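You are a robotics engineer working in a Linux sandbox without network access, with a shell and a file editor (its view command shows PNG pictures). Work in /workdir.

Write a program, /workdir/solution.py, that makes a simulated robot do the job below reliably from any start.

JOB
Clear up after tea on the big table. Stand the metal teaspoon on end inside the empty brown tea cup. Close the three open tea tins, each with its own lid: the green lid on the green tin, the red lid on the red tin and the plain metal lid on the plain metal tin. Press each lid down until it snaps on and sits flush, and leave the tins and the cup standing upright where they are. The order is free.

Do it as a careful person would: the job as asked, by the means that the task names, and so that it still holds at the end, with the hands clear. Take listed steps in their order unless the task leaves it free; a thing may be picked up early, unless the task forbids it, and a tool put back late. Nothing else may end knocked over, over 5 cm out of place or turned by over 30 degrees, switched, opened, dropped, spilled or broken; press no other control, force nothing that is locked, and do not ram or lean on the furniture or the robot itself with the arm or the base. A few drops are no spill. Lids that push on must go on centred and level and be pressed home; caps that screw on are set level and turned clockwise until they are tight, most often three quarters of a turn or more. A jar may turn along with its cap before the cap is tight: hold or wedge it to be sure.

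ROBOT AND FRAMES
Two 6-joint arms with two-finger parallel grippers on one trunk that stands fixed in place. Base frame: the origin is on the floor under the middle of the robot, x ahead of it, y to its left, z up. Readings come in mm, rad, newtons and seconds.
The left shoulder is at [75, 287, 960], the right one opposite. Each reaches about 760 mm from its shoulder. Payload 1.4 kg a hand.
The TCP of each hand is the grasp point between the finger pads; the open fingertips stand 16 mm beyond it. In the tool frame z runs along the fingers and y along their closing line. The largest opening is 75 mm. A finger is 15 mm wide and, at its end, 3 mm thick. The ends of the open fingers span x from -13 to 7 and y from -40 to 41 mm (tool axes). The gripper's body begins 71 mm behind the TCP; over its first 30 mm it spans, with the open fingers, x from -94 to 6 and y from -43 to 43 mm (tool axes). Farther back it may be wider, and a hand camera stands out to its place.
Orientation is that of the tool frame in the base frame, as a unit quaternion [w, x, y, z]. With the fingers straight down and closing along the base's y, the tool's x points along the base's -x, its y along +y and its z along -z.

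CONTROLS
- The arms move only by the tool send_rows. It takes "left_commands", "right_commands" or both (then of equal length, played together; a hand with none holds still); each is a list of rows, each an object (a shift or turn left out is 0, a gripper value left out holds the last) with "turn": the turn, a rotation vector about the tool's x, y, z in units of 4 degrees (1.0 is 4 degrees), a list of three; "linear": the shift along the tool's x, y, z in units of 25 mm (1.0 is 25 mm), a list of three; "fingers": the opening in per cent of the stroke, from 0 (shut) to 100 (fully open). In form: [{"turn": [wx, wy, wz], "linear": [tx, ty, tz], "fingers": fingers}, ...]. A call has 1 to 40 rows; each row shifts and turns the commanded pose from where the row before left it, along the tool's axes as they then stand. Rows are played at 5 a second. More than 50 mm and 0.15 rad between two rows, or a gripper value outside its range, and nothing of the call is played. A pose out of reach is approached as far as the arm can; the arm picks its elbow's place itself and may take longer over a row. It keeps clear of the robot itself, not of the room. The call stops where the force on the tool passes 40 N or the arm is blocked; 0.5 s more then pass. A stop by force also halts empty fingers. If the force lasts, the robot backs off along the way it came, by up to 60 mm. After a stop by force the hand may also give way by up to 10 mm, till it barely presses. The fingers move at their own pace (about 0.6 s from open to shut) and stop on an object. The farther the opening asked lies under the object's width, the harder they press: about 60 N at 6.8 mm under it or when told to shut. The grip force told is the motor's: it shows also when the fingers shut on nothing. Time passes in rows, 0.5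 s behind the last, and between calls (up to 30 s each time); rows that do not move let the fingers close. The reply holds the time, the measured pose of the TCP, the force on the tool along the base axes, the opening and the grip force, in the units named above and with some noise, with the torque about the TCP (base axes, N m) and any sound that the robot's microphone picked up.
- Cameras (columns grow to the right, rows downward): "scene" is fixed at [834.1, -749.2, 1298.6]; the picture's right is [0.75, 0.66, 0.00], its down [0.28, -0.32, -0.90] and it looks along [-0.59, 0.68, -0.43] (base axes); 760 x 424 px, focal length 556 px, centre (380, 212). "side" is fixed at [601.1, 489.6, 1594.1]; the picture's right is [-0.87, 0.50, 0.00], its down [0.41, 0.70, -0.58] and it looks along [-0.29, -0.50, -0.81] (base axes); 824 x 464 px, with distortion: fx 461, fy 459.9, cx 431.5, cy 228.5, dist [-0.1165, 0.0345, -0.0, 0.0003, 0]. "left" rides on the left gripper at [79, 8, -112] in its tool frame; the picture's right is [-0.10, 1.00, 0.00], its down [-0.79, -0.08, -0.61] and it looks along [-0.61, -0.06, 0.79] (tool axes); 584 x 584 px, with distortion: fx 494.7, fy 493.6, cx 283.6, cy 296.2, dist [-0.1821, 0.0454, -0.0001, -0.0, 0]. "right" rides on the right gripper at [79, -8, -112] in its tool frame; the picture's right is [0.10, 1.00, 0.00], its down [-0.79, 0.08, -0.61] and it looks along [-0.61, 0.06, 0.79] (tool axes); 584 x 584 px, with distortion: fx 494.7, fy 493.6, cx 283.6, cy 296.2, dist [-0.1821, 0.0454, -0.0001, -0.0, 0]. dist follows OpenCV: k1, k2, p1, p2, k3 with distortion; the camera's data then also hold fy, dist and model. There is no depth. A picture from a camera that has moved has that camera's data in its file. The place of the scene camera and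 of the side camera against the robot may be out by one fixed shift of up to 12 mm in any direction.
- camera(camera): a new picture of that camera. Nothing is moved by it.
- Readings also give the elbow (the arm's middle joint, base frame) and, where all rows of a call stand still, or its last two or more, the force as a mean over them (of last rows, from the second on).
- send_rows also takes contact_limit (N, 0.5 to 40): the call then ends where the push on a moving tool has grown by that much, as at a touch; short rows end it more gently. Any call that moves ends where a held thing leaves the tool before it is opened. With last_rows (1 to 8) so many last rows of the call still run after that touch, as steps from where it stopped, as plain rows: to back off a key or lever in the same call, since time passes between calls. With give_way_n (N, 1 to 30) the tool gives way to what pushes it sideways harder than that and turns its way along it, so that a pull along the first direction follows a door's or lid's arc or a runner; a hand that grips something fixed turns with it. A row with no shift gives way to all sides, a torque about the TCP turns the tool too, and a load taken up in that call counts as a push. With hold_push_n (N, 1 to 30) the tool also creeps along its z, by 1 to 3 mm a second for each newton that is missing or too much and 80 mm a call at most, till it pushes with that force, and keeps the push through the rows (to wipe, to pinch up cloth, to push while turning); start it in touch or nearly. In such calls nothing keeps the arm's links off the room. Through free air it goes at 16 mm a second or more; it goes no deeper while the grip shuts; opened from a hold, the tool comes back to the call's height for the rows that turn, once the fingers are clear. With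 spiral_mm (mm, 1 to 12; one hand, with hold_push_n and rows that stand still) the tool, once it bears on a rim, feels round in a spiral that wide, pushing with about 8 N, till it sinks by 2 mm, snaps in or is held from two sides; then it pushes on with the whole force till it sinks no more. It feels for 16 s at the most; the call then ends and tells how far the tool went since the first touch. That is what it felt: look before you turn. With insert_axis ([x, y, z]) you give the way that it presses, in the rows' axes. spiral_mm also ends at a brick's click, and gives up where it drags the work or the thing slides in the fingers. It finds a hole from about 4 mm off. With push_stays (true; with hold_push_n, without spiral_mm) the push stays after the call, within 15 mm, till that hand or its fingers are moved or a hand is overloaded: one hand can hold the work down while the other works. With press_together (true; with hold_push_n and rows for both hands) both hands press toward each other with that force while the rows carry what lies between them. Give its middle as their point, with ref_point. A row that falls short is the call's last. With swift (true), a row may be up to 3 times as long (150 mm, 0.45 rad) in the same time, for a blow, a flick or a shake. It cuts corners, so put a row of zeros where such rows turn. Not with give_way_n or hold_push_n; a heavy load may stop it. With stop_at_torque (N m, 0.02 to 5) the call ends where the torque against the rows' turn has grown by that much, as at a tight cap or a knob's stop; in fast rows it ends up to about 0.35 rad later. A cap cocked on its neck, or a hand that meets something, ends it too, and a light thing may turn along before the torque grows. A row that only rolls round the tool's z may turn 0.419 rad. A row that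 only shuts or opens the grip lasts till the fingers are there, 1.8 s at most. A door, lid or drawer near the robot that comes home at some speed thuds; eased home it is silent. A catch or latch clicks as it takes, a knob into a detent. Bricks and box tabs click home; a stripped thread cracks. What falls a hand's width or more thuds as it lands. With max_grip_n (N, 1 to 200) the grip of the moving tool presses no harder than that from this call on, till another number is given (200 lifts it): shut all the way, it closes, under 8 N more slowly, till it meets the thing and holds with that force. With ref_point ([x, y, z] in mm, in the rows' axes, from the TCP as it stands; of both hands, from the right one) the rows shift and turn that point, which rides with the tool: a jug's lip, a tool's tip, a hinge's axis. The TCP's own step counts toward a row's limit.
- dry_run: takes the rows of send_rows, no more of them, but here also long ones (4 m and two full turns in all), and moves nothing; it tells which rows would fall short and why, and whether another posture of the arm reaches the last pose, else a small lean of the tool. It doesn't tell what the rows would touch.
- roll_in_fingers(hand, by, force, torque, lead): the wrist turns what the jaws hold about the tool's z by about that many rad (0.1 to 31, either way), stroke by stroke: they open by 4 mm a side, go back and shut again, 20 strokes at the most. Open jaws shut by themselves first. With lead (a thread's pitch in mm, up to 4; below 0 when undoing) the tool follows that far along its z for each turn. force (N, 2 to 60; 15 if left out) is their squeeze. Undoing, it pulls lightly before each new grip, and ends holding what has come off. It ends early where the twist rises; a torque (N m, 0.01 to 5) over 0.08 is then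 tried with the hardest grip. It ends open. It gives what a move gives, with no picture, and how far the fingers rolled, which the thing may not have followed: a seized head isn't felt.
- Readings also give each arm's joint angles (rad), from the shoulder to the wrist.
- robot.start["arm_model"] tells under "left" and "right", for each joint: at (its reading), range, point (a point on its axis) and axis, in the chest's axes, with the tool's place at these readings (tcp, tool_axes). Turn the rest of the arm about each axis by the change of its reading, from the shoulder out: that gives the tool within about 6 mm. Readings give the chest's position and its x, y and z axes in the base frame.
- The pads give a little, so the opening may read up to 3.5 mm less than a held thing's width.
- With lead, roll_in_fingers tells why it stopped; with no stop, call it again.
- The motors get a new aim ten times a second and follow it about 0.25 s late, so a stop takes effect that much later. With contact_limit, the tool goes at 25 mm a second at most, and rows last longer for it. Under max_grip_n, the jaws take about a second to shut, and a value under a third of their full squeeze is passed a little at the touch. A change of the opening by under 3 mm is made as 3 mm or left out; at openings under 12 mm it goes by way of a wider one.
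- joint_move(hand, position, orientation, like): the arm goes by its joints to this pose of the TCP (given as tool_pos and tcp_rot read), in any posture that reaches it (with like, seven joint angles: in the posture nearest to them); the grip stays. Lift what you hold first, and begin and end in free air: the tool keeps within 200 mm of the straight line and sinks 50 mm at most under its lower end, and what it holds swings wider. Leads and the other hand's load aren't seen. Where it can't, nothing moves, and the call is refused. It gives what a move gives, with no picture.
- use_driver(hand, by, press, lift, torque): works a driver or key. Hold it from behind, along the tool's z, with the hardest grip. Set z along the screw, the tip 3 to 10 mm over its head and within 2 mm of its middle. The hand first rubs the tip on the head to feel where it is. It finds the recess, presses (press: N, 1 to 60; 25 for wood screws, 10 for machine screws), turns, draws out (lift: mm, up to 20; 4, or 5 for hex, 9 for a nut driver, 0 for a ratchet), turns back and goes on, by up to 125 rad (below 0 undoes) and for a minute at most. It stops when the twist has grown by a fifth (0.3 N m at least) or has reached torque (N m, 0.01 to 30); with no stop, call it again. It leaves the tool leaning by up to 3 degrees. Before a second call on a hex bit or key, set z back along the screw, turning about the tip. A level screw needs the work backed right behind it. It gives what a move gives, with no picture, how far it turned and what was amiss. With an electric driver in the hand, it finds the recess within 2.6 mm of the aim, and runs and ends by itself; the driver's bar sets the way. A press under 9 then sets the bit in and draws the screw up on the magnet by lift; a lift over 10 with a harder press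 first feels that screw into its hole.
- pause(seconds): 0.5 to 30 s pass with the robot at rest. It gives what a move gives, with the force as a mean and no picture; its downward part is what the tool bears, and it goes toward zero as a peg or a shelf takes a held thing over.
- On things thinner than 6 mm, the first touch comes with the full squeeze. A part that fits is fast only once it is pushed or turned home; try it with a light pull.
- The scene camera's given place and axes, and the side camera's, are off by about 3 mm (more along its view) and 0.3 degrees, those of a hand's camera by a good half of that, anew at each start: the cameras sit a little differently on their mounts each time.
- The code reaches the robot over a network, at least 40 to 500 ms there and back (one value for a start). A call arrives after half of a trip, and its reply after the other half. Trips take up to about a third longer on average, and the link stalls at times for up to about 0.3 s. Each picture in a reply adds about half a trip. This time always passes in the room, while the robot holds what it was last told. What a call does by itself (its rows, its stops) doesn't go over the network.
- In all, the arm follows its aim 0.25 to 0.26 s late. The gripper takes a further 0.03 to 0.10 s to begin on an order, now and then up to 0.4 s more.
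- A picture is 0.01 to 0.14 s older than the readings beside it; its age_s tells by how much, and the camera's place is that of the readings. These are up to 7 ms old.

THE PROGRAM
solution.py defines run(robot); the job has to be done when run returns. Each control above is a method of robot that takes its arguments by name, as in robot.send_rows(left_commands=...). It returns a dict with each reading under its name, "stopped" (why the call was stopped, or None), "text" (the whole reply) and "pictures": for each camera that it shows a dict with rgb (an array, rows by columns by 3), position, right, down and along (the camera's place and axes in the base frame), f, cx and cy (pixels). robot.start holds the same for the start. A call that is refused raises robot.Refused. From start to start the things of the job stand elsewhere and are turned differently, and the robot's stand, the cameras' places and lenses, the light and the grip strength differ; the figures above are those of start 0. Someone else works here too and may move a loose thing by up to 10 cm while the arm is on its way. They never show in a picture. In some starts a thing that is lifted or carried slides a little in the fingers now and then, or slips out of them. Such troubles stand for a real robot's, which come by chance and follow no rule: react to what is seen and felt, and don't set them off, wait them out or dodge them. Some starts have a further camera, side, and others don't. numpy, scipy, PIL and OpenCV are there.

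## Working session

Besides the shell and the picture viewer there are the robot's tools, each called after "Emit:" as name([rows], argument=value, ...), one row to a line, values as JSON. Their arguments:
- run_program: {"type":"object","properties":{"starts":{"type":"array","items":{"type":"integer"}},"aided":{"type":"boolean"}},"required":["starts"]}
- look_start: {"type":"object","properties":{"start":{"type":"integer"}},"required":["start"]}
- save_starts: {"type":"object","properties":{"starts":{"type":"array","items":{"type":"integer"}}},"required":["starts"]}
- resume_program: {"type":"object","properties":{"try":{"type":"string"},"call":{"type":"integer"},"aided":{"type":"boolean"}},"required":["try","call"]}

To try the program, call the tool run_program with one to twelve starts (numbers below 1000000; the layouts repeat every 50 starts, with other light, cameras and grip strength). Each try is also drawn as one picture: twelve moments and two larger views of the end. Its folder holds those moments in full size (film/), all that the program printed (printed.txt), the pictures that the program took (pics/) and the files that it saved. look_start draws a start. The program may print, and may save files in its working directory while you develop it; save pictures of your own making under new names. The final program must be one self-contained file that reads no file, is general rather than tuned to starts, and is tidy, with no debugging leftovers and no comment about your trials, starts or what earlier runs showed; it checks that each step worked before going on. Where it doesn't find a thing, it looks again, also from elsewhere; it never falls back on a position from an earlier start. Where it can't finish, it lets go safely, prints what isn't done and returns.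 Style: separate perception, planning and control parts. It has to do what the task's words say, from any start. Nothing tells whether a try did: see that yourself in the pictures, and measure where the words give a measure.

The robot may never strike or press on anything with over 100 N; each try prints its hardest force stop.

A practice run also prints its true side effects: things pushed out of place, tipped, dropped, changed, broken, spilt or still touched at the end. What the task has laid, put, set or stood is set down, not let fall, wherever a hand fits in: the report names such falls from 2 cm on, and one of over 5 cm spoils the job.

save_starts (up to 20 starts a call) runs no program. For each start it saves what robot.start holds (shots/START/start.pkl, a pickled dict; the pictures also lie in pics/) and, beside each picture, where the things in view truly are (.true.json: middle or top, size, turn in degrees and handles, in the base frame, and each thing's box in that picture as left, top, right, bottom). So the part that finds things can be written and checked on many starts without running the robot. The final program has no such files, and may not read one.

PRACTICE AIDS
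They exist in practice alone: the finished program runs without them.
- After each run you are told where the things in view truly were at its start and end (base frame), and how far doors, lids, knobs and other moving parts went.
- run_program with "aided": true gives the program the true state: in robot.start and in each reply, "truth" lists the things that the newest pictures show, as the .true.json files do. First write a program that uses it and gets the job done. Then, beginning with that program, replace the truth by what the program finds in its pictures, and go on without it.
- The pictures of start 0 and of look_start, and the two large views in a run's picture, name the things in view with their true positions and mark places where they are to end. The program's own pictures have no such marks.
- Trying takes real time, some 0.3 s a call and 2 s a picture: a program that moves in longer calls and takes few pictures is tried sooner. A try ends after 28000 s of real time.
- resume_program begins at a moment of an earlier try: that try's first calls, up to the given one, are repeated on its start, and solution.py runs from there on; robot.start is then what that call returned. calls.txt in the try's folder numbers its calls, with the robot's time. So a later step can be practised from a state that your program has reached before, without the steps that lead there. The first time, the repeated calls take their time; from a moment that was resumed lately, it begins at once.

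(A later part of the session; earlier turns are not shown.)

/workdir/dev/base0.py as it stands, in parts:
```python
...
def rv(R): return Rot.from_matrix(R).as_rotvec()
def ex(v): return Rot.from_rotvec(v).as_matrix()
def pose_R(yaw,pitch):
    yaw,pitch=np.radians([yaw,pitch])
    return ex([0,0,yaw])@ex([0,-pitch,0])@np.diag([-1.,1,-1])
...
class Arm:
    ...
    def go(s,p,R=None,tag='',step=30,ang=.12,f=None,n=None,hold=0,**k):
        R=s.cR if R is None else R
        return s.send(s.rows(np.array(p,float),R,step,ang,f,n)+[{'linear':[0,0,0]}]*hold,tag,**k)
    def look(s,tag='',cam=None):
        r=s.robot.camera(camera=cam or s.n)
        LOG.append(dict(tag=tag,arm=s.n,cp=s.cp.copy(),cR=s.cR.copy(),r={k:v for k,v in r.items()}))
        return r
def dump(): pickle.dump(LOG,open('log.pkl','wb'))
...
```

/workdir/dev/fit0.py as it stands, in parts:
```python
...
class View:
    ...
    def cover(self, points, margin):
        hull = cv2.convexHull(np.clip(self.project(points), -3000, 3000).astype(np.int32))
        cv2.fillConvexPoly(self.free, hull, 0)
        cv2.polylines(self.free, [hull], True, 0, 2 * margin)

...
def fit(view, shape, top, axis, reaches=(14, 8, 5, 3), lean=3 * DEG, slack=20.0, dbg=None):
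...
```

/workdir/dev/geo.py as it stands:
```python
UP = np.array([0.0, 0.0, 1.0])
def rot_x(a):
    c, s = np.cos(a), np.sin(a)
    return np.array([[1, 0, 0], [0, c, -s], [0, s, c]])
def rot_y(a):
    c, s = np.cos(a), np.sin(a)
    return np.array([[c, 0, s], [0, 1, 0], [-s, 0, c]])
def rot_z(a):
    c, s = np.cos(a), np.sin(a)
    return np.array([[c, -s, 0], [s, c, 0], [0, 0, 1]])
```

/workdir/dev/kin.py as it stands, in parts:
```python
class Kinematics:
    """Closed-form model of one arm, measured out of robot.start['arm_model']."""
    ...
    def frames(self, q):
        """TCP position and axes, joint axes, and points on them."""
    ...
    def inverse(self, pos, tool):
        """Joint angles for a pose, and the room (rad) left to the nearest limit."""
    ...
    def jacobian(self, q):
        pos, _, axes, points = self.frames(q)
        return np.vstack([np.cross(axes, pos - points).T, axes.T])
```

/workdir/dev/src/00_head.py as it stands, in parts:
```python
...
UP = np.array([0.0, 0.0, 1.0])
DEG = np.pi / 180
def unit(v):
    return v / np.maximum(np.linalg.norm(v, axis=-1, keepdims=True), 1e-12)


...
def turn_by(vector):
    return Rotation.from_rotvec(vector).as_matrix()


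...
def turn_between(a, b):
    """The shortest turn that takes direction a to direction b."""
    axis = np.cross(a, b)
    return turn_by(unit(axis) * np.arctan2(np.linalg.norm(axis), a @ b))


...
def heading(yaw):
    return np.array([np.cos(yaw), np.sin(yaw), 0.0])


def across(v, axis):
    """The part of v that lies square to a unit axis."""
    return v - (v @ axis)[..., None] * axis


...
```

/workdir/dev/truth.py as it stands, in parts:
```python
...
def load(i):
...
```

```bash
cd /workdir; cat > dev/t5.py <<'E'
exec(open('dev/base0.py').read()+open('dev/geo.py').read()+open('dev/kin.py').read())
im=np.full((600,1800,3),255,np.uint8)
for row,st in enumerate((0,1)):
    s=pickle.load(open(f'shots/{st}/start.pkl','rb'))
    K=Kinematics(s['arm_model']['right'],np.array(s['chest position']))
    D=pickle.load(open(f'runs/006_start{st}/fr.pkl','rb'))
    for j in range(6):
        d=[e for e in D if e['j']==j]
        Q=np.array([((e['q'][[0,1,3,4,5,6]]-K.zero)*K.sign-e['q0'])*1000 for e in d]); c=np.array([e['d'] for e in d])
        o=np.array([150+300*j,150+300*row])
        cv2.line(im,tuple(o+[-140,140]),tuple(o+[140,-140]),(200,200,200)); cv2.rectangle(im,tuple(o-150),tuple(o+150),(0,0,0))
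        for k in range(6):
            cv2.polylines(im,[(o+np.c_[c,-Q[:,k]]*4.5).astype(np.int32)],False,(0,0,255) if k==j else (230,190,150),2 if k==j else 1)
        if j in (2,3):
            P=np.array([e['p'] for e in d]); print(st,j,np.round(np.diff(P[:,0]),1))
        if j in(0,1,2,3):
            T=np.array([(K.jacobian(e['q0']).T@np.r_[e['F']/1000,e['M']])[j] for e in d]); print(st,j,'kp',np.polyfit((Q[:,j]-c)/1000,T,1))
cv2.imwrite('pics/a.png',im)
E
python3 dev/t5.py
```

```text
0 0 kp [63.52 -0.09]
0 1 kp [18.22  0.05]
0 2 [ 0.  -1.1 -0.1 -1.7 -0.3 -2.4  0.1 -0.1 -1.8  0.1  0.1  0.6  0.1  0.   2.7  0.4  0.1  0.1  2.4  1.   0.2  1.8  2.5 -0.1  0.5  1.4  0.1  2.   0.   0.1 -0.1 -1.7 -1.2 -0.1 -1.7 -1.2 -0.3 -0.3 -1.1
 -0.8 -1.1  0.2 -2.1  0.3]
0 2 kp [96.88 -0.01]
0 3 [ 0.  -0.1  0.   0.   0.  -0.7 -2.6 -0.6  0.1  0.   0.1  0.9  0.1  1.2  0.   0.6  0.   0.4  2.5  0.1  0.4  1.9  0.   0.1  0.7  0.   0.2  2.3  0.   0.   0.  -0.4  0.1 -0.1 -1.6  0.  -0.2 -2.7  0.
  0.  -0.5 -0.5 -0.9  0.1]
0 3 kp [68.92  0.29]
1 0 kp [60.79  0.2 ]
1 1 kp [30.71  0.01]
1 2 [-1.8  0.1  0.1 -1.3  0.1  0.2 -0.1 -2.7 -0.4  0.   0.   0.3 -0.1  2.   0.3  0.7  0.   2.7  0.   0.2  1.   0.1  2.4  0.   1.1  1.1  0.3  0.9  0.4 -0.2  0.7 -0.8 -1.8  0.3 -0.6 -1.4  0.  -1.2 -2.5
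  0.  -0.2 -0.9 -1.   1.8]
1 2 kp [93.62  0.17]
1 3 [ 0.   0.1 -2.5  0.   0.   0.  -1.8  0.  -0.1  0.1  0.   0.1  0.   1.4  0.5  0.   2.   0.   0.1  0.   2.7  0.   0.   0.4  1.1  0.   1.8 -0.1  0.   0.   0.   0.1  0.  -2.5  0.   0.1  0.  -2.7  0.
 -0.1 -0.8  0.  -2.5  2.5]
1 3 kp [82.24  0.21]
```

View /workdir/pics/a.png

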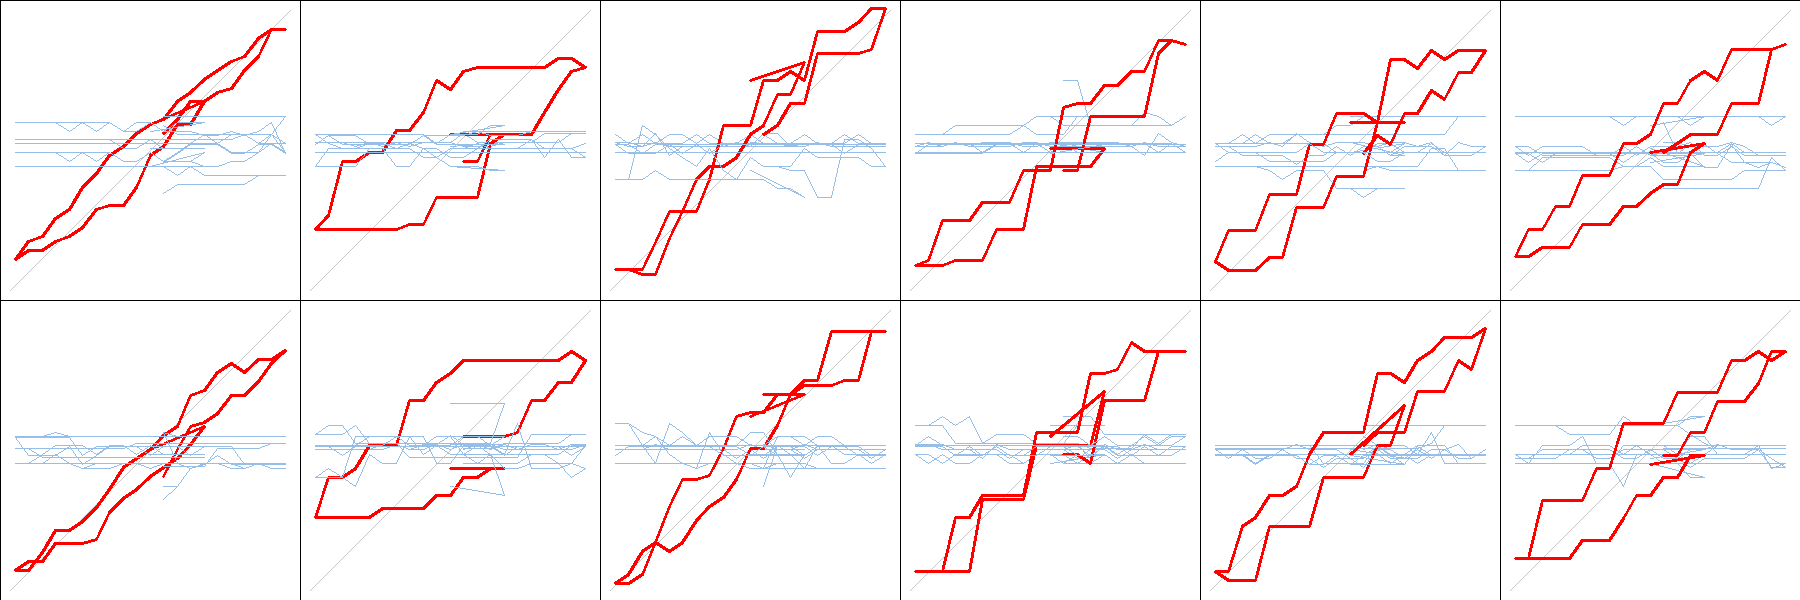

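```bash
cd /workdir; cat > dev/exlib.py <<'E'
LID=[('rim',36.3,0),('wall',37,3,37,26),('band',37,26.7)]
MLID=[('rim',35.2,0),('wall',36.1,3,36.1,26),('band',36.1,26.7)]
CAD=[('rim',33.8,.2),('wall',33.8,3,33.8,20),('wall',36.05,31,36.05,102),('band',33.8,23.3),('band',36.05,23.7),('band',36.05,25.9)]
TIN=[('rim',32.6,.2),('wall',32.8,3,32.8,20),('wall',35.9,38,35.9,118),('band',32.8,23.6),('band',35.9,31.2),('band',35.9,123.9)]
def getview(A,tag):
    r=A.look(tag); return View(r['pictures'][A.n],(A.p,A.R),A.w)
def search(v,sh,P,axis=UP,span=8):
    best=None
    for dx in np.arange(-span,span+1,8):
      for dy in np.arange(-span,span+1,8):
        for dz in (-span,0,span) if span else (0,):
          t,a,s,C=fit(v,sh,P+[dx,dy,dz],axis)
          if best is None or s>best[2]: best=(t,a,s,C)
    return best
def settle(A,p,R,tag,n=3):
    A.go(p,R,tag,hold=1)
    for i in range(n):
        e=p-A.p
        if np.linalg.norm(e)<1.2: break
        A.go(A.cp+e*.8,ex(rv(R@A.R.T)*.7)@A.cR,tag+'+')
def cover_lid(v,t,a,r=37):
    an=np.linspace(0,6.28,40); e1=unit(np.cross(a,[0,1,0])); e2=np.cross(a,e1)
    c=r*(np.outer(np.cos(an),e1)+np.outer(np.sin(an),e2))
    v.cover(np.vstack([t+c,t+c-28*a]),4)
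def tr(r,P):
    return [(x['centre'],x['tilt']) for x in r['truth'] if 'tilt' in x and np.hypot(*(np.array(x['centre'][:2])-P[:2]))<50]
def extra(r): return [l for l in r['text'].split('\n') if not l.startswith(('left','right','chest','time','truth'))]
E
cat > dev/e5.py <<'E'
def run(robot):
    A=Arm(robot,'right')
    try:
        R=pose_R(0,30); f=np.array([1.,0,0]); P=np.array([400,-290,768.])
        A.go([300,-350,950],pose_R(0,20))
        A.go(P-30*f+[0,0,35],R,'look',hold=1)
        t,a,s,_=search(getview(A,'lid'),LID,P); print('lid',t,a,s)
        R=turn_between(UP,a)@R; f=unit(across(f,a)); y=np.cross(a,f)
        G=t-6*a-3*y
        settle(A,G-30*f,R,'pre2')
        A.go(A.cp+28*f,None,'in',step=4,hold=1)
        A.go(A.cp,None,'shut',f=0,hold=4)
        t,a,s,_=fit(getview(A,'lid4'),LID,t,a); print('lid',t,a,s,A.R.T@(t-A.p),A.R.T@a)
        lt,la=A.R.T@(t-A.p),A.R.T@a
        A.go(A.cp+[0,0,150],None,'lift',hold=1)
        T=np.array([542,-261,849.])+[0,3,-8]
        A.go(T+[-35,0,28+25]-A.cR@lt,None,'over',hold=1)
        v=getview(A,'al')
        t,a,s,_=fit(v,LID,A.p+A.R@lt,A.R@la); lt,la=A.R.T@(t-A.p),A.R.T@a; print('held',lt,la,s)
        cover_lid(v,t,a)
        T,ta,s,C=search(v,CAD,T,a,8); print('tin',T,ta,s)
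        f=unit(across(f,ta)); y=np.cross(ta,f)
        R=turn_by(-6*DEG*y)@turn_between(a,ta)@A.R
        mouth=lt-28*la
        def rel(): 
            d=A.p+A.R@mouth-T; return np.array([d@f,d@y,d@ta])
        settle(A,T+ta*10-7*f-R@mouth,R,'hook'); print(rel())
        v=getview(A,'al'); cover_lid(v,A.p+A.R@lt,A.R@la)
        T,ta,s,C=fit(v,CAD,T,ta,lean=.3*DEG); print('tin',T,ta,s,rel())
        r=A.go(A.cp-y*rel()[1]-12*ta,None,'down',step=3,hold=1); print(rel(),tr(r,T))
        for k in range(9):
            r=A.go(A.cp+1.5*f-1*ta,None,'fwd',step=2,hold=1); print(rel(),tr(r,T),extra(r))
            if k%2==0: A.look('fwd')
        A.look('end')
    finally: dump()
E
cat dev/base0.py dev/src/00_head.py dev/kin.py dev/fit0.py dev/exlib.py dev/e5.py > solution.py
```

```text
(no output)
```

Emit:
run_program(starts=[0], aided=true)

```text
start 0: the program ran to its end; ended at 40 s after 33 calls; force stops 0; side effects: caddy/cap is still touched; picture: runs/007_start0/film.png
truly, at the start (base frame, mm): tea caddy middle [542.0, -261.0, 794.0], turned -133.0 degrees; tea caddy middle [521.0, 68.0, 794.0], turned 67.0 degrees; tea tin middle [540.0, -119.0, 805.0], turned -172.0 degrees; teaspoon middle [438.0, -45.0, 747.0], turned 91.0 degrees; brown tea cup middle [484.0, 301.0, 779.0], turned -99.0 degrees; tea caddy lid middle [400.0, 90.0, 754.0], turned 90.0 degrees; tea caddy lid middle [400.0, -290.0, 754.0], turned 90.0 degrees; tea tin lid middle [390.0, -170.0, 754.0], turned 90.0 degrees
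truly, at the end (base frame, mm): tea caddy middle [544.0, -262.0, 795.0], turned -128.0 degrees; tea caddy middle [521.0, 68.0, 794.0], turned 67.0 degrees; tea tin middle [540.0, -119.0, 805.0], turned -172.0 degrees; teaspoon middle [438.0, -45.0, 747.0], turned 91.0 degrees; brown tea cup middle [484.0, 301.0, 779.0], turned -99.0 degrees; tea caddy lid middle [544.0, -261.0, 846.0], turned 93.0 degrees; takoyaki griddle switch middle [611.0, -390.0, 770.0], turned to -0.0 degrees (shut 0.0, open 20.0); takoyaki griddle middle [700.0, -320.0, 775.0], turned -90.0 degrees; tea tin lid middle [390.0, -170.0, 754.0], turned 90.0 degrees; green tea cup middle [650.0, -110.0, 779.0], turned 90.0 degrees; tea caddy lid middle [400.0, 90.0, 754.0], turned 90.0 degrees; sesame mortar middle [680.0, 40.0, 772.0], turned 90.0 degrees; pestle middle [680.0, 146.0, 753.0], turned 91.0 degrees
truly, parts that move: takoyaki griddle switch turns from 0 (shut) to 20 (open) degrees: -0 at the start, -0 to -0 on the way, -0 at the end
   0.7] w=73.3 g=60.0  []
hook+      t=21.7 cmd[ 531.01 -259.76  870.4 ] err[1.29 0.26 5.  ] rot[ 0.36 -0.32 -0.42] F[0.3 0.5 2. ] w=73.3 g=60.1  []
hook+      t=22.7 cmd[ 529.9  -259.92  869.31] err[0.8  0.02 3.69] rot[ 0.44 -0.35 -0.73] F[ 0.4 -0.8  2.1] w=73.3 g=59.8  []
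[-7.14 -0.19  8.97]
tin [ 543.45 -257.27  842.45] [ 0.02 -0.    1.  ] 0.8292614078345815 [-7.74  0.9   8.03]
down       t=25.2 cmd[ 529.63 -260.8   857.31] err[1.97 0.1  6.29] rot[ 0.34 -0.46 -0.41] F[-0.2  0.3  1.9] w=73.3 g=59.9  []
[-6.6   0.05 -1.34] [([542.0, -261.0, 794.0], 0), ([535.0, -260.0, 861.0], 7)]
fwd        t=26.4 cmd[ 531.11 -260.8   856.28] err[ 0.79 -0.3   7.22] rot[ 0.23 -0.6  -0.44] F[-0.9  0.9  2.3] w=73.3 g=60.2  []
[-6.24 -0.39 -1.43] [([542.0, -261.0, 794.0], 0), ([536.0, -260.0, 861.0], 7)] []
fwd        t=28.2 cmd[ 532.59 -260.8   855.24] err[ 0.91 -0.7   7.76] rot[ 0.23 -0.96 -0.44] F[-5.2  0.5  1.5] w=73.3 g=59.7  []
[-4.49 -0.79 -1.86] [([543.0, -262.0, 794.0], 0), ([537.0, -261.0, 861.0], 7)] []
fwd        t=29.5 cmd[ 534.07 -260.8   854.21] err[ 0.23 -0.9   8.69] rot[-0.03 -0.96 -0.4 ] F[-4.8 -1.1  2.5] w=73.3 g=59.5  []
[-3.69 -1.09 -1.95] [([543.0, -262.0, 794.0], 0), ([538.0, -261.0, 861.0], 7)] []
fwd        t=31.2 cmd[ 535.54 -260.8   853.18] err[ 1.16 -1.5   9.12] rot[-0.1  -1.18 -0.54] F[-3.6 -0.1  1.9] w=73.3 g=60.4  []
[-1.18 -1.73 -2.48] [([543.0, -263.0, 794.0], 0), ([541.0, -261.0, 861.0], 8)] []
fwd        t=32.4 cmd[ 537.02 -260.8   852.14] err[ 0.28 -1.4   3.56] rot[-0.25 -0.71 -0.47] F[-3.9  0.9  0.7] w=73.3 g=59.3  []
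[-0.62 -1.7  -9.12] [([543.0, -262.0, 794.0], 0), ([541.0, -262.0, 853.0], 7)] []
fwd        t=34.2 cmd[ 538.5  -260.8   851.11] err[-0.8  -1.6   2.29] rot[-0.25 -0.46 -0.47] F[-5.1 -0.7  0.1] w=73.3 g=60.3  []
[ -0.26  -1.91 -11.44] [([543.0, -262.0, 794.0], 0), ([541.0, -262.0, 851.0], 7)] []
fwd        t=35.4 cmd[ 539.97 -260.8   850.07] err[-1.47 -1.1   1.83] rot[-0.28 -0.24 -0.36] F[-5.1 -0.9 -0.3] w=73.3 g=60.4  []
[  0.48  -1.42 -12.94] [([543.0, -262.0, 795.0], 0), ([542.0, -261.0, 850.0], 7)] []
fwd        t=37.4 cmd[ 541.45 -260.79  849.04] err[-2.35 -1.31  1.46] rot[-0.28 -0.09 -0.36] F[-4.9  0.3 -0.7] w=73.3 g=59.8  []
[  1.05  -1.62 -14.34] [([544.0, -262.0, 794.0], 0), ([543.0, -261.0, 848.0], 6)] []
fwd        t=38.6 cmd[ 542.93 -260.79  848.  ] err[-3.13 -1.01  0.4 ] rot[-0.28  0.01 -0.36] F[-5.7 -1.   0.4] w=73.3 g=59.9  []
[  1.76  -1.33 -16.44] [([544.0, -262.0, 794.0], 0), ([543.0, -261.0, 846.0], 6)] []
```

```bash
cd /workdir; python3 -c "
import pickle
e=pickle.load(open('runs/007_start0/log.pkl','rb'))[-1]
print('CP=np.array(',e['cp'].tolist(),')\nCR=np.array(',e['cR'].tolist(),')')
s=pickle.load(open('shots/0/start.pkl','rb'))
print('MODEL=',s['arm_model'])
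" > dev/state.py; tail -3 runs/007_start0/calls.txt; cat > dev/e6.py <<'E'
def run(robot):
    A=Arm(robot,'right'); A.cp=CP; A.cR=CR
    K=Kinematics(MODEL['right'],np.array([0,0,960.])); kp=np.array([80,80,80,60,10,10.])
    try:
        T=np.array([543.45,-257.27,842.45]); ta=unit(np.array([.02,0,1]))
        R=turn_by(6*DEG*np.array([0,1,0]))@A.R; p0=A.p.copy()-[1,0,0]
        r=A.go(p0-[0,0,10],R,'level',step=2,ang=.02,hold=2); print(tr(r,T),extra(r))
        A.look('lv')
        for F in (4,8,12,16,20,24,28,32,36):
            p=A.p+across(p0-A.p,ta)
            q=K.inverse(p,R)[0]; J=K.jacobian(q)[:3]/1000
            pc,Rc=K.frames(q+J.T@(-F*ta)/kp)[:2]
            r=A.go(pc,Rc,'F%d'%F,step=10,ang=.04,hold=2); print(A.p,np.degrees(rv(A.R@R.T)),r['right_mean force'],tr(r,T),extra(r))
            if r['stopped']: break
            if F%8==0: A.look('F')
        r=A.go(A.p,R,'relax',hold=2); print(tr(r,T))
        A.look('end')
    finally: dump()
E
cat dev/base0.py dev/src/00_head.py dev/kin.py dev/fit0.py dev/exlib.py dev/state.py dev/e6.py > solution.py
```

```text
31 38.6 s send_rows
32 38.9 s camera
33 39.4 s camera
```

Emit:
resume_program(try="007_start0", call=32, aided=true)

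```text
start 0: the program crashed; ended at 57 s after 13 calls; force stops 0; side effects: caddy/cap is still touched; picture: runs/008_start0/film.png
truly, at the start (base frame, mm): tea caddy middle [542.0, -261.0, 794.0], turned -133.0 degrees; tea caddy middle [521.0, 68.0, 794.0], turned 67.0 degrees; tea tin middle [540.0, -119.0, 805.0], turned -172.0 degrees; teaspoon middle [438.0, -45.0, 747.0], turned 91.0 degrees; brown tea cup middle [484.0, 301.0, 779.0], turned -99.0 degrees; tea caddy lid middle [400.0, 90.0, 754.0], turned 90.0 degrees; tea caddy lid middle [400.0, -290.0, 754.0], turned 90.0 degrees; tea tin lid middle [390.0, -170.0, 754.0], turned 90.0 degrees
truly, at the end (base frame, mm): tea caddy middle [546.0, -262.0, 795.0], turned -128.0 degrees; tea caddy middle [521.0, 68.0, 794.0], turned 67.0 degrees; tea tin middle [540.0, -119.0, 805.0], turned -172.0 degrees; teaspoon middle [438.0, -45.0, 747.0], turned 91.0 degrees; brown tea cup middle [484.0, 301.0, 779.0], turned -99.0 degrees; tea caddy lid middle [546.0, -262.0, 839.0], turned 93.0 degrees; takoyaki griddle switch middle [611.0, -390.0, 770.0], turned to -0.0 degrees (shut 0.0, open 20.0); takoyaki griddle middle [700.0, -320.0, 775.0], turned -90.0 degrees; tea tin lid middle [390.0, -170.0, 754.0], turned 90.0 degrees; green tea cup middle [650.0, -110.0, 779.0], turned 90.0 degrees; tea caddy lid middle [400.0, 90.0, 754.0], turned 90.0 degrees; sesame mortar middle [680.0, 40.0, 772.0], turned 90.0 degrees; pestle middle [680.0, 146.0, 753.0], turned 91.0 degrees; octopus dumpling middle [930.0, -465.0, 759.0], turned 140.0 degrees; takoyaki griddle cord middle [974.0, -336.0, 753.0]
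truly, parts that move: takoyaki griddle switch turns from 0 (shut) to 20 (open) degrees: -0 at the start, -0 to -0 on the way, -0 at the end
.01] F[-4.2 -0.4  2. ] w=73.3 g=60.5  []
[ 541.1 -262.7  844. ] [-0.13 -0.85  0.04] [-4.61, -0.2, 3.02] [([545.0, -262.0, 794.0], 0), ([545.0, -261.0, 841.0], 2)] []
F8         t=45.2 cmd[ 519.49 -262.82  813.11] err[21.21  0.72 29.79] rot[ 0.16 -5.83  0.08] F[-3.  -0.6  7.9] w=73.3 g=59.9  []
[ 540.7 -262.1  842.9] [-0.05 -0.74  0.17] [-2.39, -0.24, 8.35] [([545.0, -262.0, 794.0], 0), ([545.0, -261.0, 841.0], 2)] []
F12        t=47.4 cmd[ 508.8  -263.37  797.37] err[30.9   2.17 43.93] rot[ 0.39 -8.01 -0.06] F[-4.9 -1.  12.8] w=73.3 g=60.3  []
[ 539.7 -261.2  841.3] [ 0.09 -0.38  0.09] [-4.31, -0.89, 13.11] [([545.0, -261.0, 795.0], 1), ([544.0, -260.0, 840.0], 1)] ['heard: snap']
F16        t=49.0 cmd[ 497.47 -263.97  781.73] err[42.43  2.07 58.57] rot[  1.05 -10.66  -0.  ] F[-2.1 -0.8 18.1] w=73.3 g=59.5  []
[ 539.9 -261.9  840.3] [ 0.64 -0.49  0.23] [-2.16, -0.64, 18.32] [([545.0, -262.0, 794.0], 0), ([545.0, -261.0, 839.0], 0)] []
F20        t=51.1 cmd[ 485.67 -264.63  767.29] err[53.83  2.83 72.11] rot[  1.26 -13.45  -0.03] F[-3.4 -0.4 22.1] w=73.3 g=59.9  []
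[ 539.5 -261.8  839.4] [ 0.75 -0.74  0.27] [-2.92, -1.1, 22.83] [([545.0, -262.0, 794.0], 0), ([545.0, -262.0, 839.0], 0)] []
F24        t=52.7 cmd[ 473.38 -265.33  753.56] err[64.62  3.33 81.34] rot[  1.36 -15.26  -0.08] F[-7.2 -1.2 26. ] w=73.3 g=60.0  []
[ 538.  -262.   834.9] [ 0.75 -0.02  0.26] [-7.7, -1.13, 25.34] [([545.0, -262.0, 794.0], 0), ([545.0, -262.0, 839.0], 0)] []
F28        t=55.0 cmd[ 459.89 -266.14  737.2 ] err[75.91  4.34 94.7 ] rot[  1.44 -17.55  -0.11] F[-8.2 -1.3 30.8] w=73.3 g=60.0  []
[ 535.8 -261.8  831.9] [0.75 0.21 0.26] [-6.58, -1.44, 32.04] [([545.0, -262.0, 794.0], 0), ([545.0, -261.0, 839.0], 0)] []
F32        t=56.4 cmd[ 446.13 -266.98  722.92] err[ 95.87   5.28 118.98] rot[  1.67 -22.21  -0.21] F[ 1.2 -0.4  3.7] w=73.3 g=60.0 stopped in row 3 (right hand): the arm was blocked; the commanded pose is now the measured one []
Traceback (most recent call last):
  File "solution.py", line 333, in run
    r=A.go(pc,Rc,'F%d'%F,step=10,ang=.04,hold=2); print(A.p,np.degrees(rv(A.R@R.T)),r['right_mean force'],tr(r,T),extra(r))
                                                                                    ~^^^^^^^^^^^^^^^^^^^^
KeyError: 'right_mean force'
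```

```bash
cd /workdir; cat > dev/rec.py <<'E'

import pickle as _pk
np.set_printoptions(precision=2, suppress=True, linewidth=200)
class _Rec:
    def __init__(s, robot):
        s._r = robot; s.start = robot.start; s.Refused = robot.Refused; s.log = [('start', {}, robot.start, '')]; s.tag=''
    def __getattr__(s, name):
        fn = getattr(s._r, name)
        def call(**k):
            r = fn(**k)
            c = dict(r)
            if c.get('pictures'):
                c['pictures'] = {n: {**p, 'rgb': cv2.imencode('.png', p['rgb'])[1]} for n, p in c['pictures'].items()}
            s.log.append((name, k, c, s.tag)); return r
        return call
_run = run
def run(robot):
    global REC
    REC = r = _Rec(robot)
    try: _run(r)
    finally: _pk.dump(r.log, open('log.pkl', 'wb'))
E
cat > dev/e7.py <<'E'
def run(robot):
    T=robot.start['truth']
    def th(n): return sorted([np.array(x['centre']) for x in T if x['name']==n],key=lambda c:c[1])
    A=Arm(robot,'right'); B=Arm(robot,'left'); A.show=B.show=lambda t:None
    rng=np.random.default_rng(int(abs(A.p[0])*10))
    def look(X,tag): robot.tag=tag; robot.camera(camera=X.n)
    def close(X,P,pitch,back,up,tag,dyaw=25):
        foot=np.array([60,-300 if X is A else 300]); d=P[:2]-foot
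        yaw=np.degrees(np.arctan2(d[1],d[0]))+rng.uniform(-dyaw,dyaw)
        R=pose_R(yaw,pitch); f=heading(yaw*DEG); p=P-f*back+[0,0,up]
        X.go([p[0],p[1],930],R,step=45,ang=.14)
        X.go(p,R,hold=2); look(X,tag)
        X.go([p[0],p[1],930],R,step=45)
    for X,s in ((B,1),(A,-1)):
        X.go([260,s*400,1000],pose_R(0,5),step=45)
    for X,s in ((B,1),(A,-1)):
        for x,y in ((280,340),(420,340),(400,120),(280,120)):
            X.go([x,s*y,1000],pose_R(0,5),step=45,hold=2); look(X,'survey')
        L=th('tea caddy lid'); C=th('tea caddy')
        if X is A:
            close(X,L[0]+[0,0,14],30,45,60,'glid'); close(X,th('tea tin lid')[0]+[0,0,14],30,45,60,'mlid')
            close(X,C[0]+[0,0,55],30,50,50,'gtin',10); close(X,th('tea tin')[0]+[0,0,66],35,50,50,'mtin',10)
        else:
            close(X,L[1]+[0,0,14],30,45,60,'rlid'); close(X,C[1]+[0,0,55],30,50,50,'rtin',10)
            close(X,th('teaspoon')[0],15,20,150,'spoon',40)
            close(X,th('brown tea cup')[0]+[0,0,39],20,30,80,'cup',60)
        X.go([260,s*450,1000],pose_R(0,5),step=45,ang=.14)
E
cat dev/base0.py dev/src/00_head.py dev/e7.py dev/rec.py > solution.py
```

```text
(no output)
```

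Emit:
run_program(starts=[2,3,7,9,11,14], aided=true)

```text
start 2: the program ran to its end; ended at 58 s after 52 calls; force stops 0; side effects: none; picture: runs/009_start2/film.png
truly, at the start (base frame, mm): tea caddy middle [450.0, -358.0, 794.0], turned -83.0 degrees; tea caddy middle [498.0, -1.0, 794.0], turned -4.0 degrees; tea tin middle [492.0, -110.0, 805.0], turned 43.0 degrees; teaspoon middle [357.0, -44.0, 747.0], turned -63.0 degrees; brown tea cup middle [369.0, 215.0, 779.0], turned 172.0 degrees; tea caddy lid middle [350.0, -290.0, 754.0], turned 90.0 degrees; tea tin lid middle [340.0, -170.0, 754.0], turned 90.0 degrees; tea caddy lid middle [350.0, 90.0, 754.0], turned 90.0 degrees; takoyaki griddle switch middle [561.0, -390.0, 770.0], turned to -0.0 degrees (shut 0.0, open 20.0); green tea cup middle [600.0, -110.0, 779.0], turned 90.0 degrees; takoyaki griddle middle [650.0, -320.0, 775.0], turned -90.0 degrees; coffee mill crank middle [640.0, 202.0, 907.0], turned to -0.0 degrees (shut 0.0, open 360.0); sesame mortar middle [630.0, 40.0, 772.0], turned 90.0 degrees; pestle middle [630.0, 146.0, 753.0], turned 91.0 degrees
truly, at the end (base frame, mm): tea caddy middle [376.0, -401.0, 794.0], turned -83.0 degrees; tea caddy middle [498.0, -1.0, 794.0], turned -4.0 degrees; tea tin middle [492.0, -110.0, 805.0], turned 43.0 degrees; teaspoon middle [357.0, -44.0, 747.0], turned -63.0 degrees; brown tea cup middle [369.0, 215.0, 779.0], turned 172.0 degrees; tea caddy lid middle [350.0, -290.0, 754.0], turned 90.0 degrees; kitchen timer middle [400.0, 785.0, 915.0], turned -180.0 degrees; tea tin lid middle [340.0, -170.0, 754.0], turned 90.0 degrees; pickle press screw middle [630.0, 521.0, 980.0], turned to 0.0 degrees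 (shut 0.0, open 2160.0); kitchen timer start key middle [366.0, 809.0, 930.0], slid to -0.0 (shut 0.0, open 3.0); takoyaki griddle switch middle [561.0, -390.0, 770.0], turned to -0.0 degrees (shut 0.0, open 20.0); pickle press middle [630.0, 530.0, 848.0], turned -90.0 degrees; tea caddy lid middle [350.0, 90.0, 754.0], turned 90.0 degrees
truly, parts that move: takoyaki griddle switch turns from 0 (shut) to 20 (open) degrees: -0 at the start, -0 to -0 on the way, -0 at the end; coffee mill crank turns from 0 (shut) to 360 (open) degrees: -0 at the start, -0 to -0 on the way, -0 at the end; pickle press screw turns from 0 (shut) to 2160 (open) degrees: 0 at the start, 0 to 0 on the way, 0 at the end; kitchen timer start key slides from 0 (shut) to 3 (open) mm: -0 at the start, -0 to -0 on the way, -0 at the end; pickle press spindle slides from 0 (shut) to 121 (open) mm: 0 at the start, 0 to 0 on the way, 0 at the end; coffee mill drawer slides from 0 (shut) to 70 (open) mm: -0 at the start, -0 to -0 on the way, -0 at the end; pickle press plate slides from 0 (shut) to 25 (open) mm: -0 at the start, -0 to -0 on the way, -0 at the end; portable gas stove cartridge lever slides from 0 (shut) to 30 (open) mm: 0 at the start, 0 to 0 on the way, 0 at the end

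start 3: the program ran to its end; ended at 71 s after 52 calls; force stops 0; side effects: none; picture: runs/009_start3/film.png
truly, at the start (base frame, mm): tea caddy middle [521.0, -322.0, 794.0], turned -70.0 degrees; tea caddy middle [511.0, 82.0, 794.0], turned -81.0 degrees; tea tin middle [497.0, -134.0, 805.0], turned -75.0 degrees; teaspoon middle [429.0, -31.0, 747.0], turned 178.0 degrees; brown tea cup middle [397.0, 216.0, 779.0], turned -139.0 degrees; tea caddy lid middle [400.0, 90.0, 754.0], turned 90.0 degrees; tea tin lid middle [390.0, -170.0, 754.0], turned 90.0 degrees; tea caddy lid middle [400.0, -290.0, 754.0], turned 90.0 degrees
truly, at the end (base frame, mm): tea caddy middle [521.0, -322.0, 794.0], turned -70.0 degrees; tea caddy middle [550.0, 7.0, 794.0], turned -83.0 degrees; tea tin middle [497.0, -134.0, 805.0], turned -75.0 degrees; teaspoon middle [429.0, -31.0, 747.0], turned 178.0 degrees; brown tea cup middle [397.0, 216.0, 779.0], turned -139.0 degrees; tea caddy lid middle [400.0, -290.0, 754.0], turned 90.0 degrees; tea tin lid middle [390.0, -170.0, 754.0], turned 90.0 degrees; takoyaki griddle switch middle [611.0, -390.0, 770.0], turned to -0.0 degrees (shut 0.0, open 20.0); tea caddy lid middle [400.0, 90.0, 754.0], turned 90.0 degrees
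truly, parts that move: takoyaki griddle switch turns from 0 (shut) to 20 (open) degrees: -0 at the start, -0 to -0 on the way, -0 at the end; coffee mill crank turns from 0 (shut) to 360 (open) degrees: -0 at the start, -0 to -0 on the way, -0 at the end; pickle press screw turns from 0 (shut) to 2160 (open) degrees: 0 at the start, 0 to 0 on the way, 0 at the end; pickle press spindle slides from 0 (shut) to 121 (open) mm: 0 at the start, 0 to 0 on the way, 0 at the end; coffee mill drawer slides from 0 (shut) to 70 (open) mm: -0 at the start, -0 to -0 on the way, -0 at the end; pickle press plate slides from 0 (shut) to 25 (open) mm: -0 at the start, -0 to -0 on the way, -0 at the end; kitchen timer minute key slides from 0 (shut) to 3 (open) mm: -0 at the start, -0 to -0 on the way, -0 at the end

start 7: the program ran to its end; ended at 64 s after 52 calls; force stops 0; side effects: none; picture: runs/009_start7/film.png
truly, at the start (base frame, mm): tea caddy middle [530.0, -171.0, 794.0], turned 139.0 degrees; tea caddy middle [492.0, 238.0, 794.0], turned -80.0 degrees; tea tin middle [552.0, -14.0, 805.0], turned 100.0 degrees; teaspoon middle [387.0, 96.0, 747.0], turned -159.0 degrees; brown tea cup middle [444.0, 352.0, 779.0], turned -123.0 degrees; tea caddy lid middle [400.0, 190.0, 754.0], turned 90.0 degrees; tea tin lid middle [390.0, -70.0, 754.0], turned 90.0 degrees; tea caddy lid middle [400.0, -190.0, 754.0], turned 90.0 degrees; takoyaki griddle switch middle [611.0, -290.0, 770.0], turned to -0.0 degrees (shut 0.0, open 20.0); coffee mill crank middle [690.0, 303.0, 907.0], turned to -0.0 degrees (shut 0.0, open 360.0); portable gas stove cartridge lever middle [606.0, -633.0, 785.0], slid to 0.0 (shut 0.0, open 30.0); green tea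 cup middle [650.0, -10.0, 779.0], turned 90.0 degrees
truly, at the end (base frame, mm): tea caddy middle [533.0, -115.0, 794.0], turned 138.0 degrees; tea caddy middle [492.0, 238.0, 794.0], turned -80.0 degrees; tea tin middle [552.0, -14.0, 805.0], turned 100.0 degrees; teaspoon middle [387.0, 96.0, 747.0], turned -159.0 degrees; brown tea cup middle [444.0, 352.0, 779.0], turned -123.0 degrees; tea caddy lid middle [400.0, -190.0, 754.0], turned 90.0 degrees; tea caddy lid middle [400.0, 190.0, 754.0], turned 90.0 degrees; takoyaki griddle switch middle [611.0, -290.0, 770.0], turned to -0.0 degrees (shut 0.0, open 20.0); portable gas stove cartridge lever middle [606.0, -633.0, 785.0], slid to 0.0 (shut 0.0, open 30.0)
truly, parts that move: takoyaki griddle switch turns from 0 (shut) to 20 (open) degrees: -0 at the start, -0 to -0 on the way, -0 at the end; coffee mill crank turns from 0 (shut) to 360 (open) degrees: -0 at the start, -0 to -0 on the way, -0 at the end; portable gas stove cartridge lever slides from 0 (shut) to 30 (open) mm: 0 at the start, 0 to 0 on the way, 0 at the end; coffee mill drawer slides from 0 (shut) to 70 (open) mm: -0 at the start, -0 to -0 on the way, -0 at the end; pickle press screw turns from 0 (shut) to 2160 (open) degrees: 0 at the start, 0 to 0 on the way, 0 at the end; pickle press spindle slides from 0 (shut) to 121 (open) mm: 0 at the start, 0 to 0 on the way, 0 at the end; pickle press plate slides from 0 (shut) to 25 (open) mm: -0 at the start, -0 to -0 on the way, -0 at the end; portable gas stove gas pointer turns from 0 (shut) to 60 (open) degrees: -0 at the start, -0 to -0 on the way, -0 at the end

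start 9: the program ran to its end; ended at 63 s after 52 calls; force stops 0; side effects: none; picture: runs/009_start9/film.png
truly, at the start (base frame, mm): tea caddy middle [449.0, -151.0, 794.0], turned 4.0 degrees; tea caddy middle [454.0, 91.0, 794.0], turned -87.0 degrees; tea tin middle [447.0, -34.0, 805.0], turned -174.0 degrees; teaspoon middle [304.0, 54.0, 747.0], turned -69.0 degrees; brown tea cup middle [436.0, 298.0, 779.0], turned 28.0 degrees; tea caddy lid middle [350.0, 190.0, 754.0], turned 90.0 degrees; tea tin lid middle [340.0, -70.0, 754.0], turned 90.0 degrees; tea caddy lid middle [350.0, -190.0, 754.0], turned 90.0 degrees; portable gas stove cartridge lever middle [556.0, -633.0, 785.0], slid to 0.0 (shut 0.0, open 30.0); takoyaki griddle switch middle [561.0, -290.0, 770.0], turned to -0.0 degrees (shut 0.0, open 20.0); green tea cup middle [600.0, -10.0, 779.0], turned 90.0 degrees; portable stove knob middle [557.0, -710.0, 783.0], turned to 0.0 degrees (shut 0.0, open 150.0); sesame mortar middle [630.0, 140.0, 772.0], turned 90.0 degrees; coffee mill crank middle [640.0, 303.0, 907.0], turned to -0.0 degrees (shut 0.0, open 360.0)
truly, at the end (base frame, mm): tea caddy middle [449.0, -151.0, 794.0], turned 4.0 degrees; tea caddy middle [454.0, 91.0, 794.0], turned -87.0 degrees; tea tin middle [447.0, -34.0, 805.0], turned -174.0 degrees; teaspoon middle [304.0, 54.0, 747.0], turned -69.0 degrees; brown tea cup middle [436.0, 298.0, 779.0], turned 28.0 degrees; tea caddy lid middle [350.0, -190.0, 754.0], turned 90.0 degrees; tea caddy lid middle [350.0, 190.0, 754.0], turned 90.0 degrees; takoyaki griddle switch middle [561.0, -290.0, 770.0], turned to -0.0 degrees (shut 0.0, open 20.0); pickle press screw middle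 [630.0, 621.0, 980.0], turned to 0.0 degrees (shut 0.0, open 2160.0); pickle press spindle middle [630.0, 630.0, 947.0], slid to 0.0 (shut 0.0, open 121.0); coffee mill crank middle [640.0, 303.0, 907.0], turned to -0.0 degrees (shut 0.0, open 360.0); pickle press plate middle [630.0, 630.0, 875.0], slid to -0.0 (shut 0.0, open 25.0)
truly, parts that move: portable gas stove cartridge lever slides from 0 (shut) to 30 (open) mm: 0 at the start, 0 to 0 on the way, 0 at the end; takoyaki griddle switch turns from 0 (shut) to 20 (open) degrees: -0 at the start, -0 to -0 on the way, -0 at the end; portable stove knob turns from 0 (shut) to 150 (open) degrees: 0 at the start, 0 to 0 on the way, 0 at the end; coffee mill crank turns from 0 (shut) to 360 (open) degrees: -0 at the start, -0 to -0 on the way, -0 at the end; pickle press screw turns from 0 (shut) to 2160 (open) degrees: 0 at the start, 0 to 0 on the way, 0 at the end; pickle press spindle slides from 0 (shut) to 121 (open) mm: 0 at the start, 0 to 0 on the way, 0 at the end; coffee mill drawer slides from 0 (shut) to 70 (open) mm: -0 at the start, -0 to -0 on the way, -0 at the end; pickle press plate slides from 0 (shut) to 25 (open) mm: -0 at the start, -0 to -0 on the way, -0 at the end

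start 11: the program ran to its end; ended at 77 s after 52 calls; force stops 0; side effects: none; picture: runs/009_start11/film.png
truly, at the start (base frame, mm): tea caddy middle [574.0, -349.0, 794.0], turned -127.0 degrees; tea caddy middle [579.0, 68.0, 794.0], turned -9.0 degrees; tea tin middle [557.0, -116.0, 805.0], turned -11.0 degrees; teaspoon middle [468.0, -30.0, 747.0], turned 179.0 degrees; brown tea cup middle [556.0, 189.0, 779.0], turned 86.0 degrees; tea caddy lid middle [450.0, 90.0, 754.0], turned 90.0 degrees; tea caddy lid middle [450.0, -290.0, 754.0], turned 90.0 degrees; tea tin lid middle [440.0, -170.0, 754.0], turned 90.0 degrees
truly, at the end (base frame, mm): tea caddy middle [568.0, -271.0, 794.0], turned -127.0 degrees; tea caddy middle [579.0, 68.0, 794.0], turned -9.0 degrees; tea tin middle [557.0, -116.0, 805.0], turned -11.0 degrees; teaspoon middle [468.0, -30.0, 747.0], turned 179.0 degrees; brown tea cup middle [556.0, 189.0, 779.0], turned 86.0 degrees; tea caddy lid middle [450.0, -290.0, 754.0], turned 90.0 degrees; tea tin lid middle [440.0, -170.0, 754.0], turned 90.0 degrees
truly, parts that move: coffee mill crank turns from 0 (shut) to 360 (open) degrees: -0 at the start, -0 to -0 on the way, -0 at the end; coffee mill drawer slides from 0 (shut) to 70 (open) mm: -0 at the start, -0 to -0 on the way, -0 at the end; pickle press spindle slides from 0 (shut) to 121 (open) mm: 0 at the start, 0 to 0 on the way, 0 at the end; pickle press plate slides from 0 (shut) to 25 (open) mm: -0 at the start, -0 to -0 on the way, -0 at the end; takoyaki griddle switch turns from 0 (shut) to 20 (open) degrees: -0 at the start, -0 to -0 on the way, -0 at the end; portable gas stove cartridge lever slides from 0 (shut) to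 30 (open) mm: 0 at the start, 0 to 0 on the way, 0 at the end

start 14: the program ran to its end; ended at 75 s after 52 calls; force stops 0; side effects: none; picture: runs/009_start14/film.png
truly, at the start (base frame, mm): tea caddy middle [511.0, -169.0, 794.0], turned -6.0 degrees; tea caddy middle [520.0, 168.0, 794.0], turned 52.0 degrees; tea tin middle [505.0, -63.0, 805.0], turned -171.0 degrees; teaspoon middle [378.0, 72.0, 747.0], turned 14.0 degrees; brown tea cup middle [563.0, 375.0, 779.0], turned 122.0 degrees; tea caddy lid middle [400.0, 190.0, 754.0], turned 90.0 degrees; tea tin lid middle [390.0, -70.0, 754.0], turned 90.0 degrees; tea caddy lid middle [400.0, -190.0, 754.0], turned 90.0 degrees; coffee mill crank middle [690.0, 303.0, 907.0], turned to -0.0 degrees (shut 0.0, open 360.0); portable gas stove cartridge lever middle [606.0, -633.0, 785.0], slid to 0.0 (shut 0.0, open 30.0); takoyaki griddle switch middle [611.0, -290.0, 770.0], turned to -0.0 degrees (shut 0.0, open 20.0)
truly, at the end (base frame, mm): tea caddy middle [511.0, -169.0, 794.0], turned -6.0 degrees; tea caddy middle [520.0, 168.0, 794.0], turned 52.0 degrees; tea tin middle [505.0, -63.0, 805.0], turned -171.0 degrees; teaspoon middle [378.0, 72.0, 747.0], turned 14.0 degrees; brown tea cup middle [563.0, 375.0, 779.0], turned 122.0 degrees; tea caddy lid middle [400.0, -190.0, 754.0], turned 90.0 degrees; tea caddy lid middle [400.0, 190.0, 754.0], turned 90.0 degrees; takoyaki griddle switch middle [611.0, -290.0, 770.0], turned to -0.0 degrees (shut 0.0, open 20.0); portable gas stove cartridge lever middle [606.0, -633.0, 785.0], slid to 0.0 (shut 0.0, open 30.0)
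truly, parts that move: coffee mill crank turns from 0 (shut) to 360 (open) degrees: -0 at the start, -0 to -0 on the way, -0 at the end; portable gas stove cartridge lever slides from 0 (shut) to 30 (open) mm: 0 at the start, 0 to 0 on the way, 0 at the end; takoyaki griddle switch turns from 0 (shut) to 20 (open) degrees: -0 at the start, -0 to -0 on the way, -0 at the end; coffee mill drawer slides from 0 (shut) to 70 (open) mm: -0 at the start, -0 to -0 on the way, -0 at the end; pickle press screw turns from 0 (shut) to 2160 (open) degrees: 0 at the start, 0 to 0 on the way, 0 at the end; pickle press spindle slides from 0 (shut) to 121 (open) mm: 0 at the start, 0 to 0 on the way, 0 at the end; pickle press plate slides from 0 (shut) to 25 (open) mm: -0 at the start, -0 to -0 on the way, -0 at the end; portable gas stove gas pointer turns from 0 (shut) to 60 (open) degrees: -0 at the start, -0 to -0 on the way, -0 at the end
```

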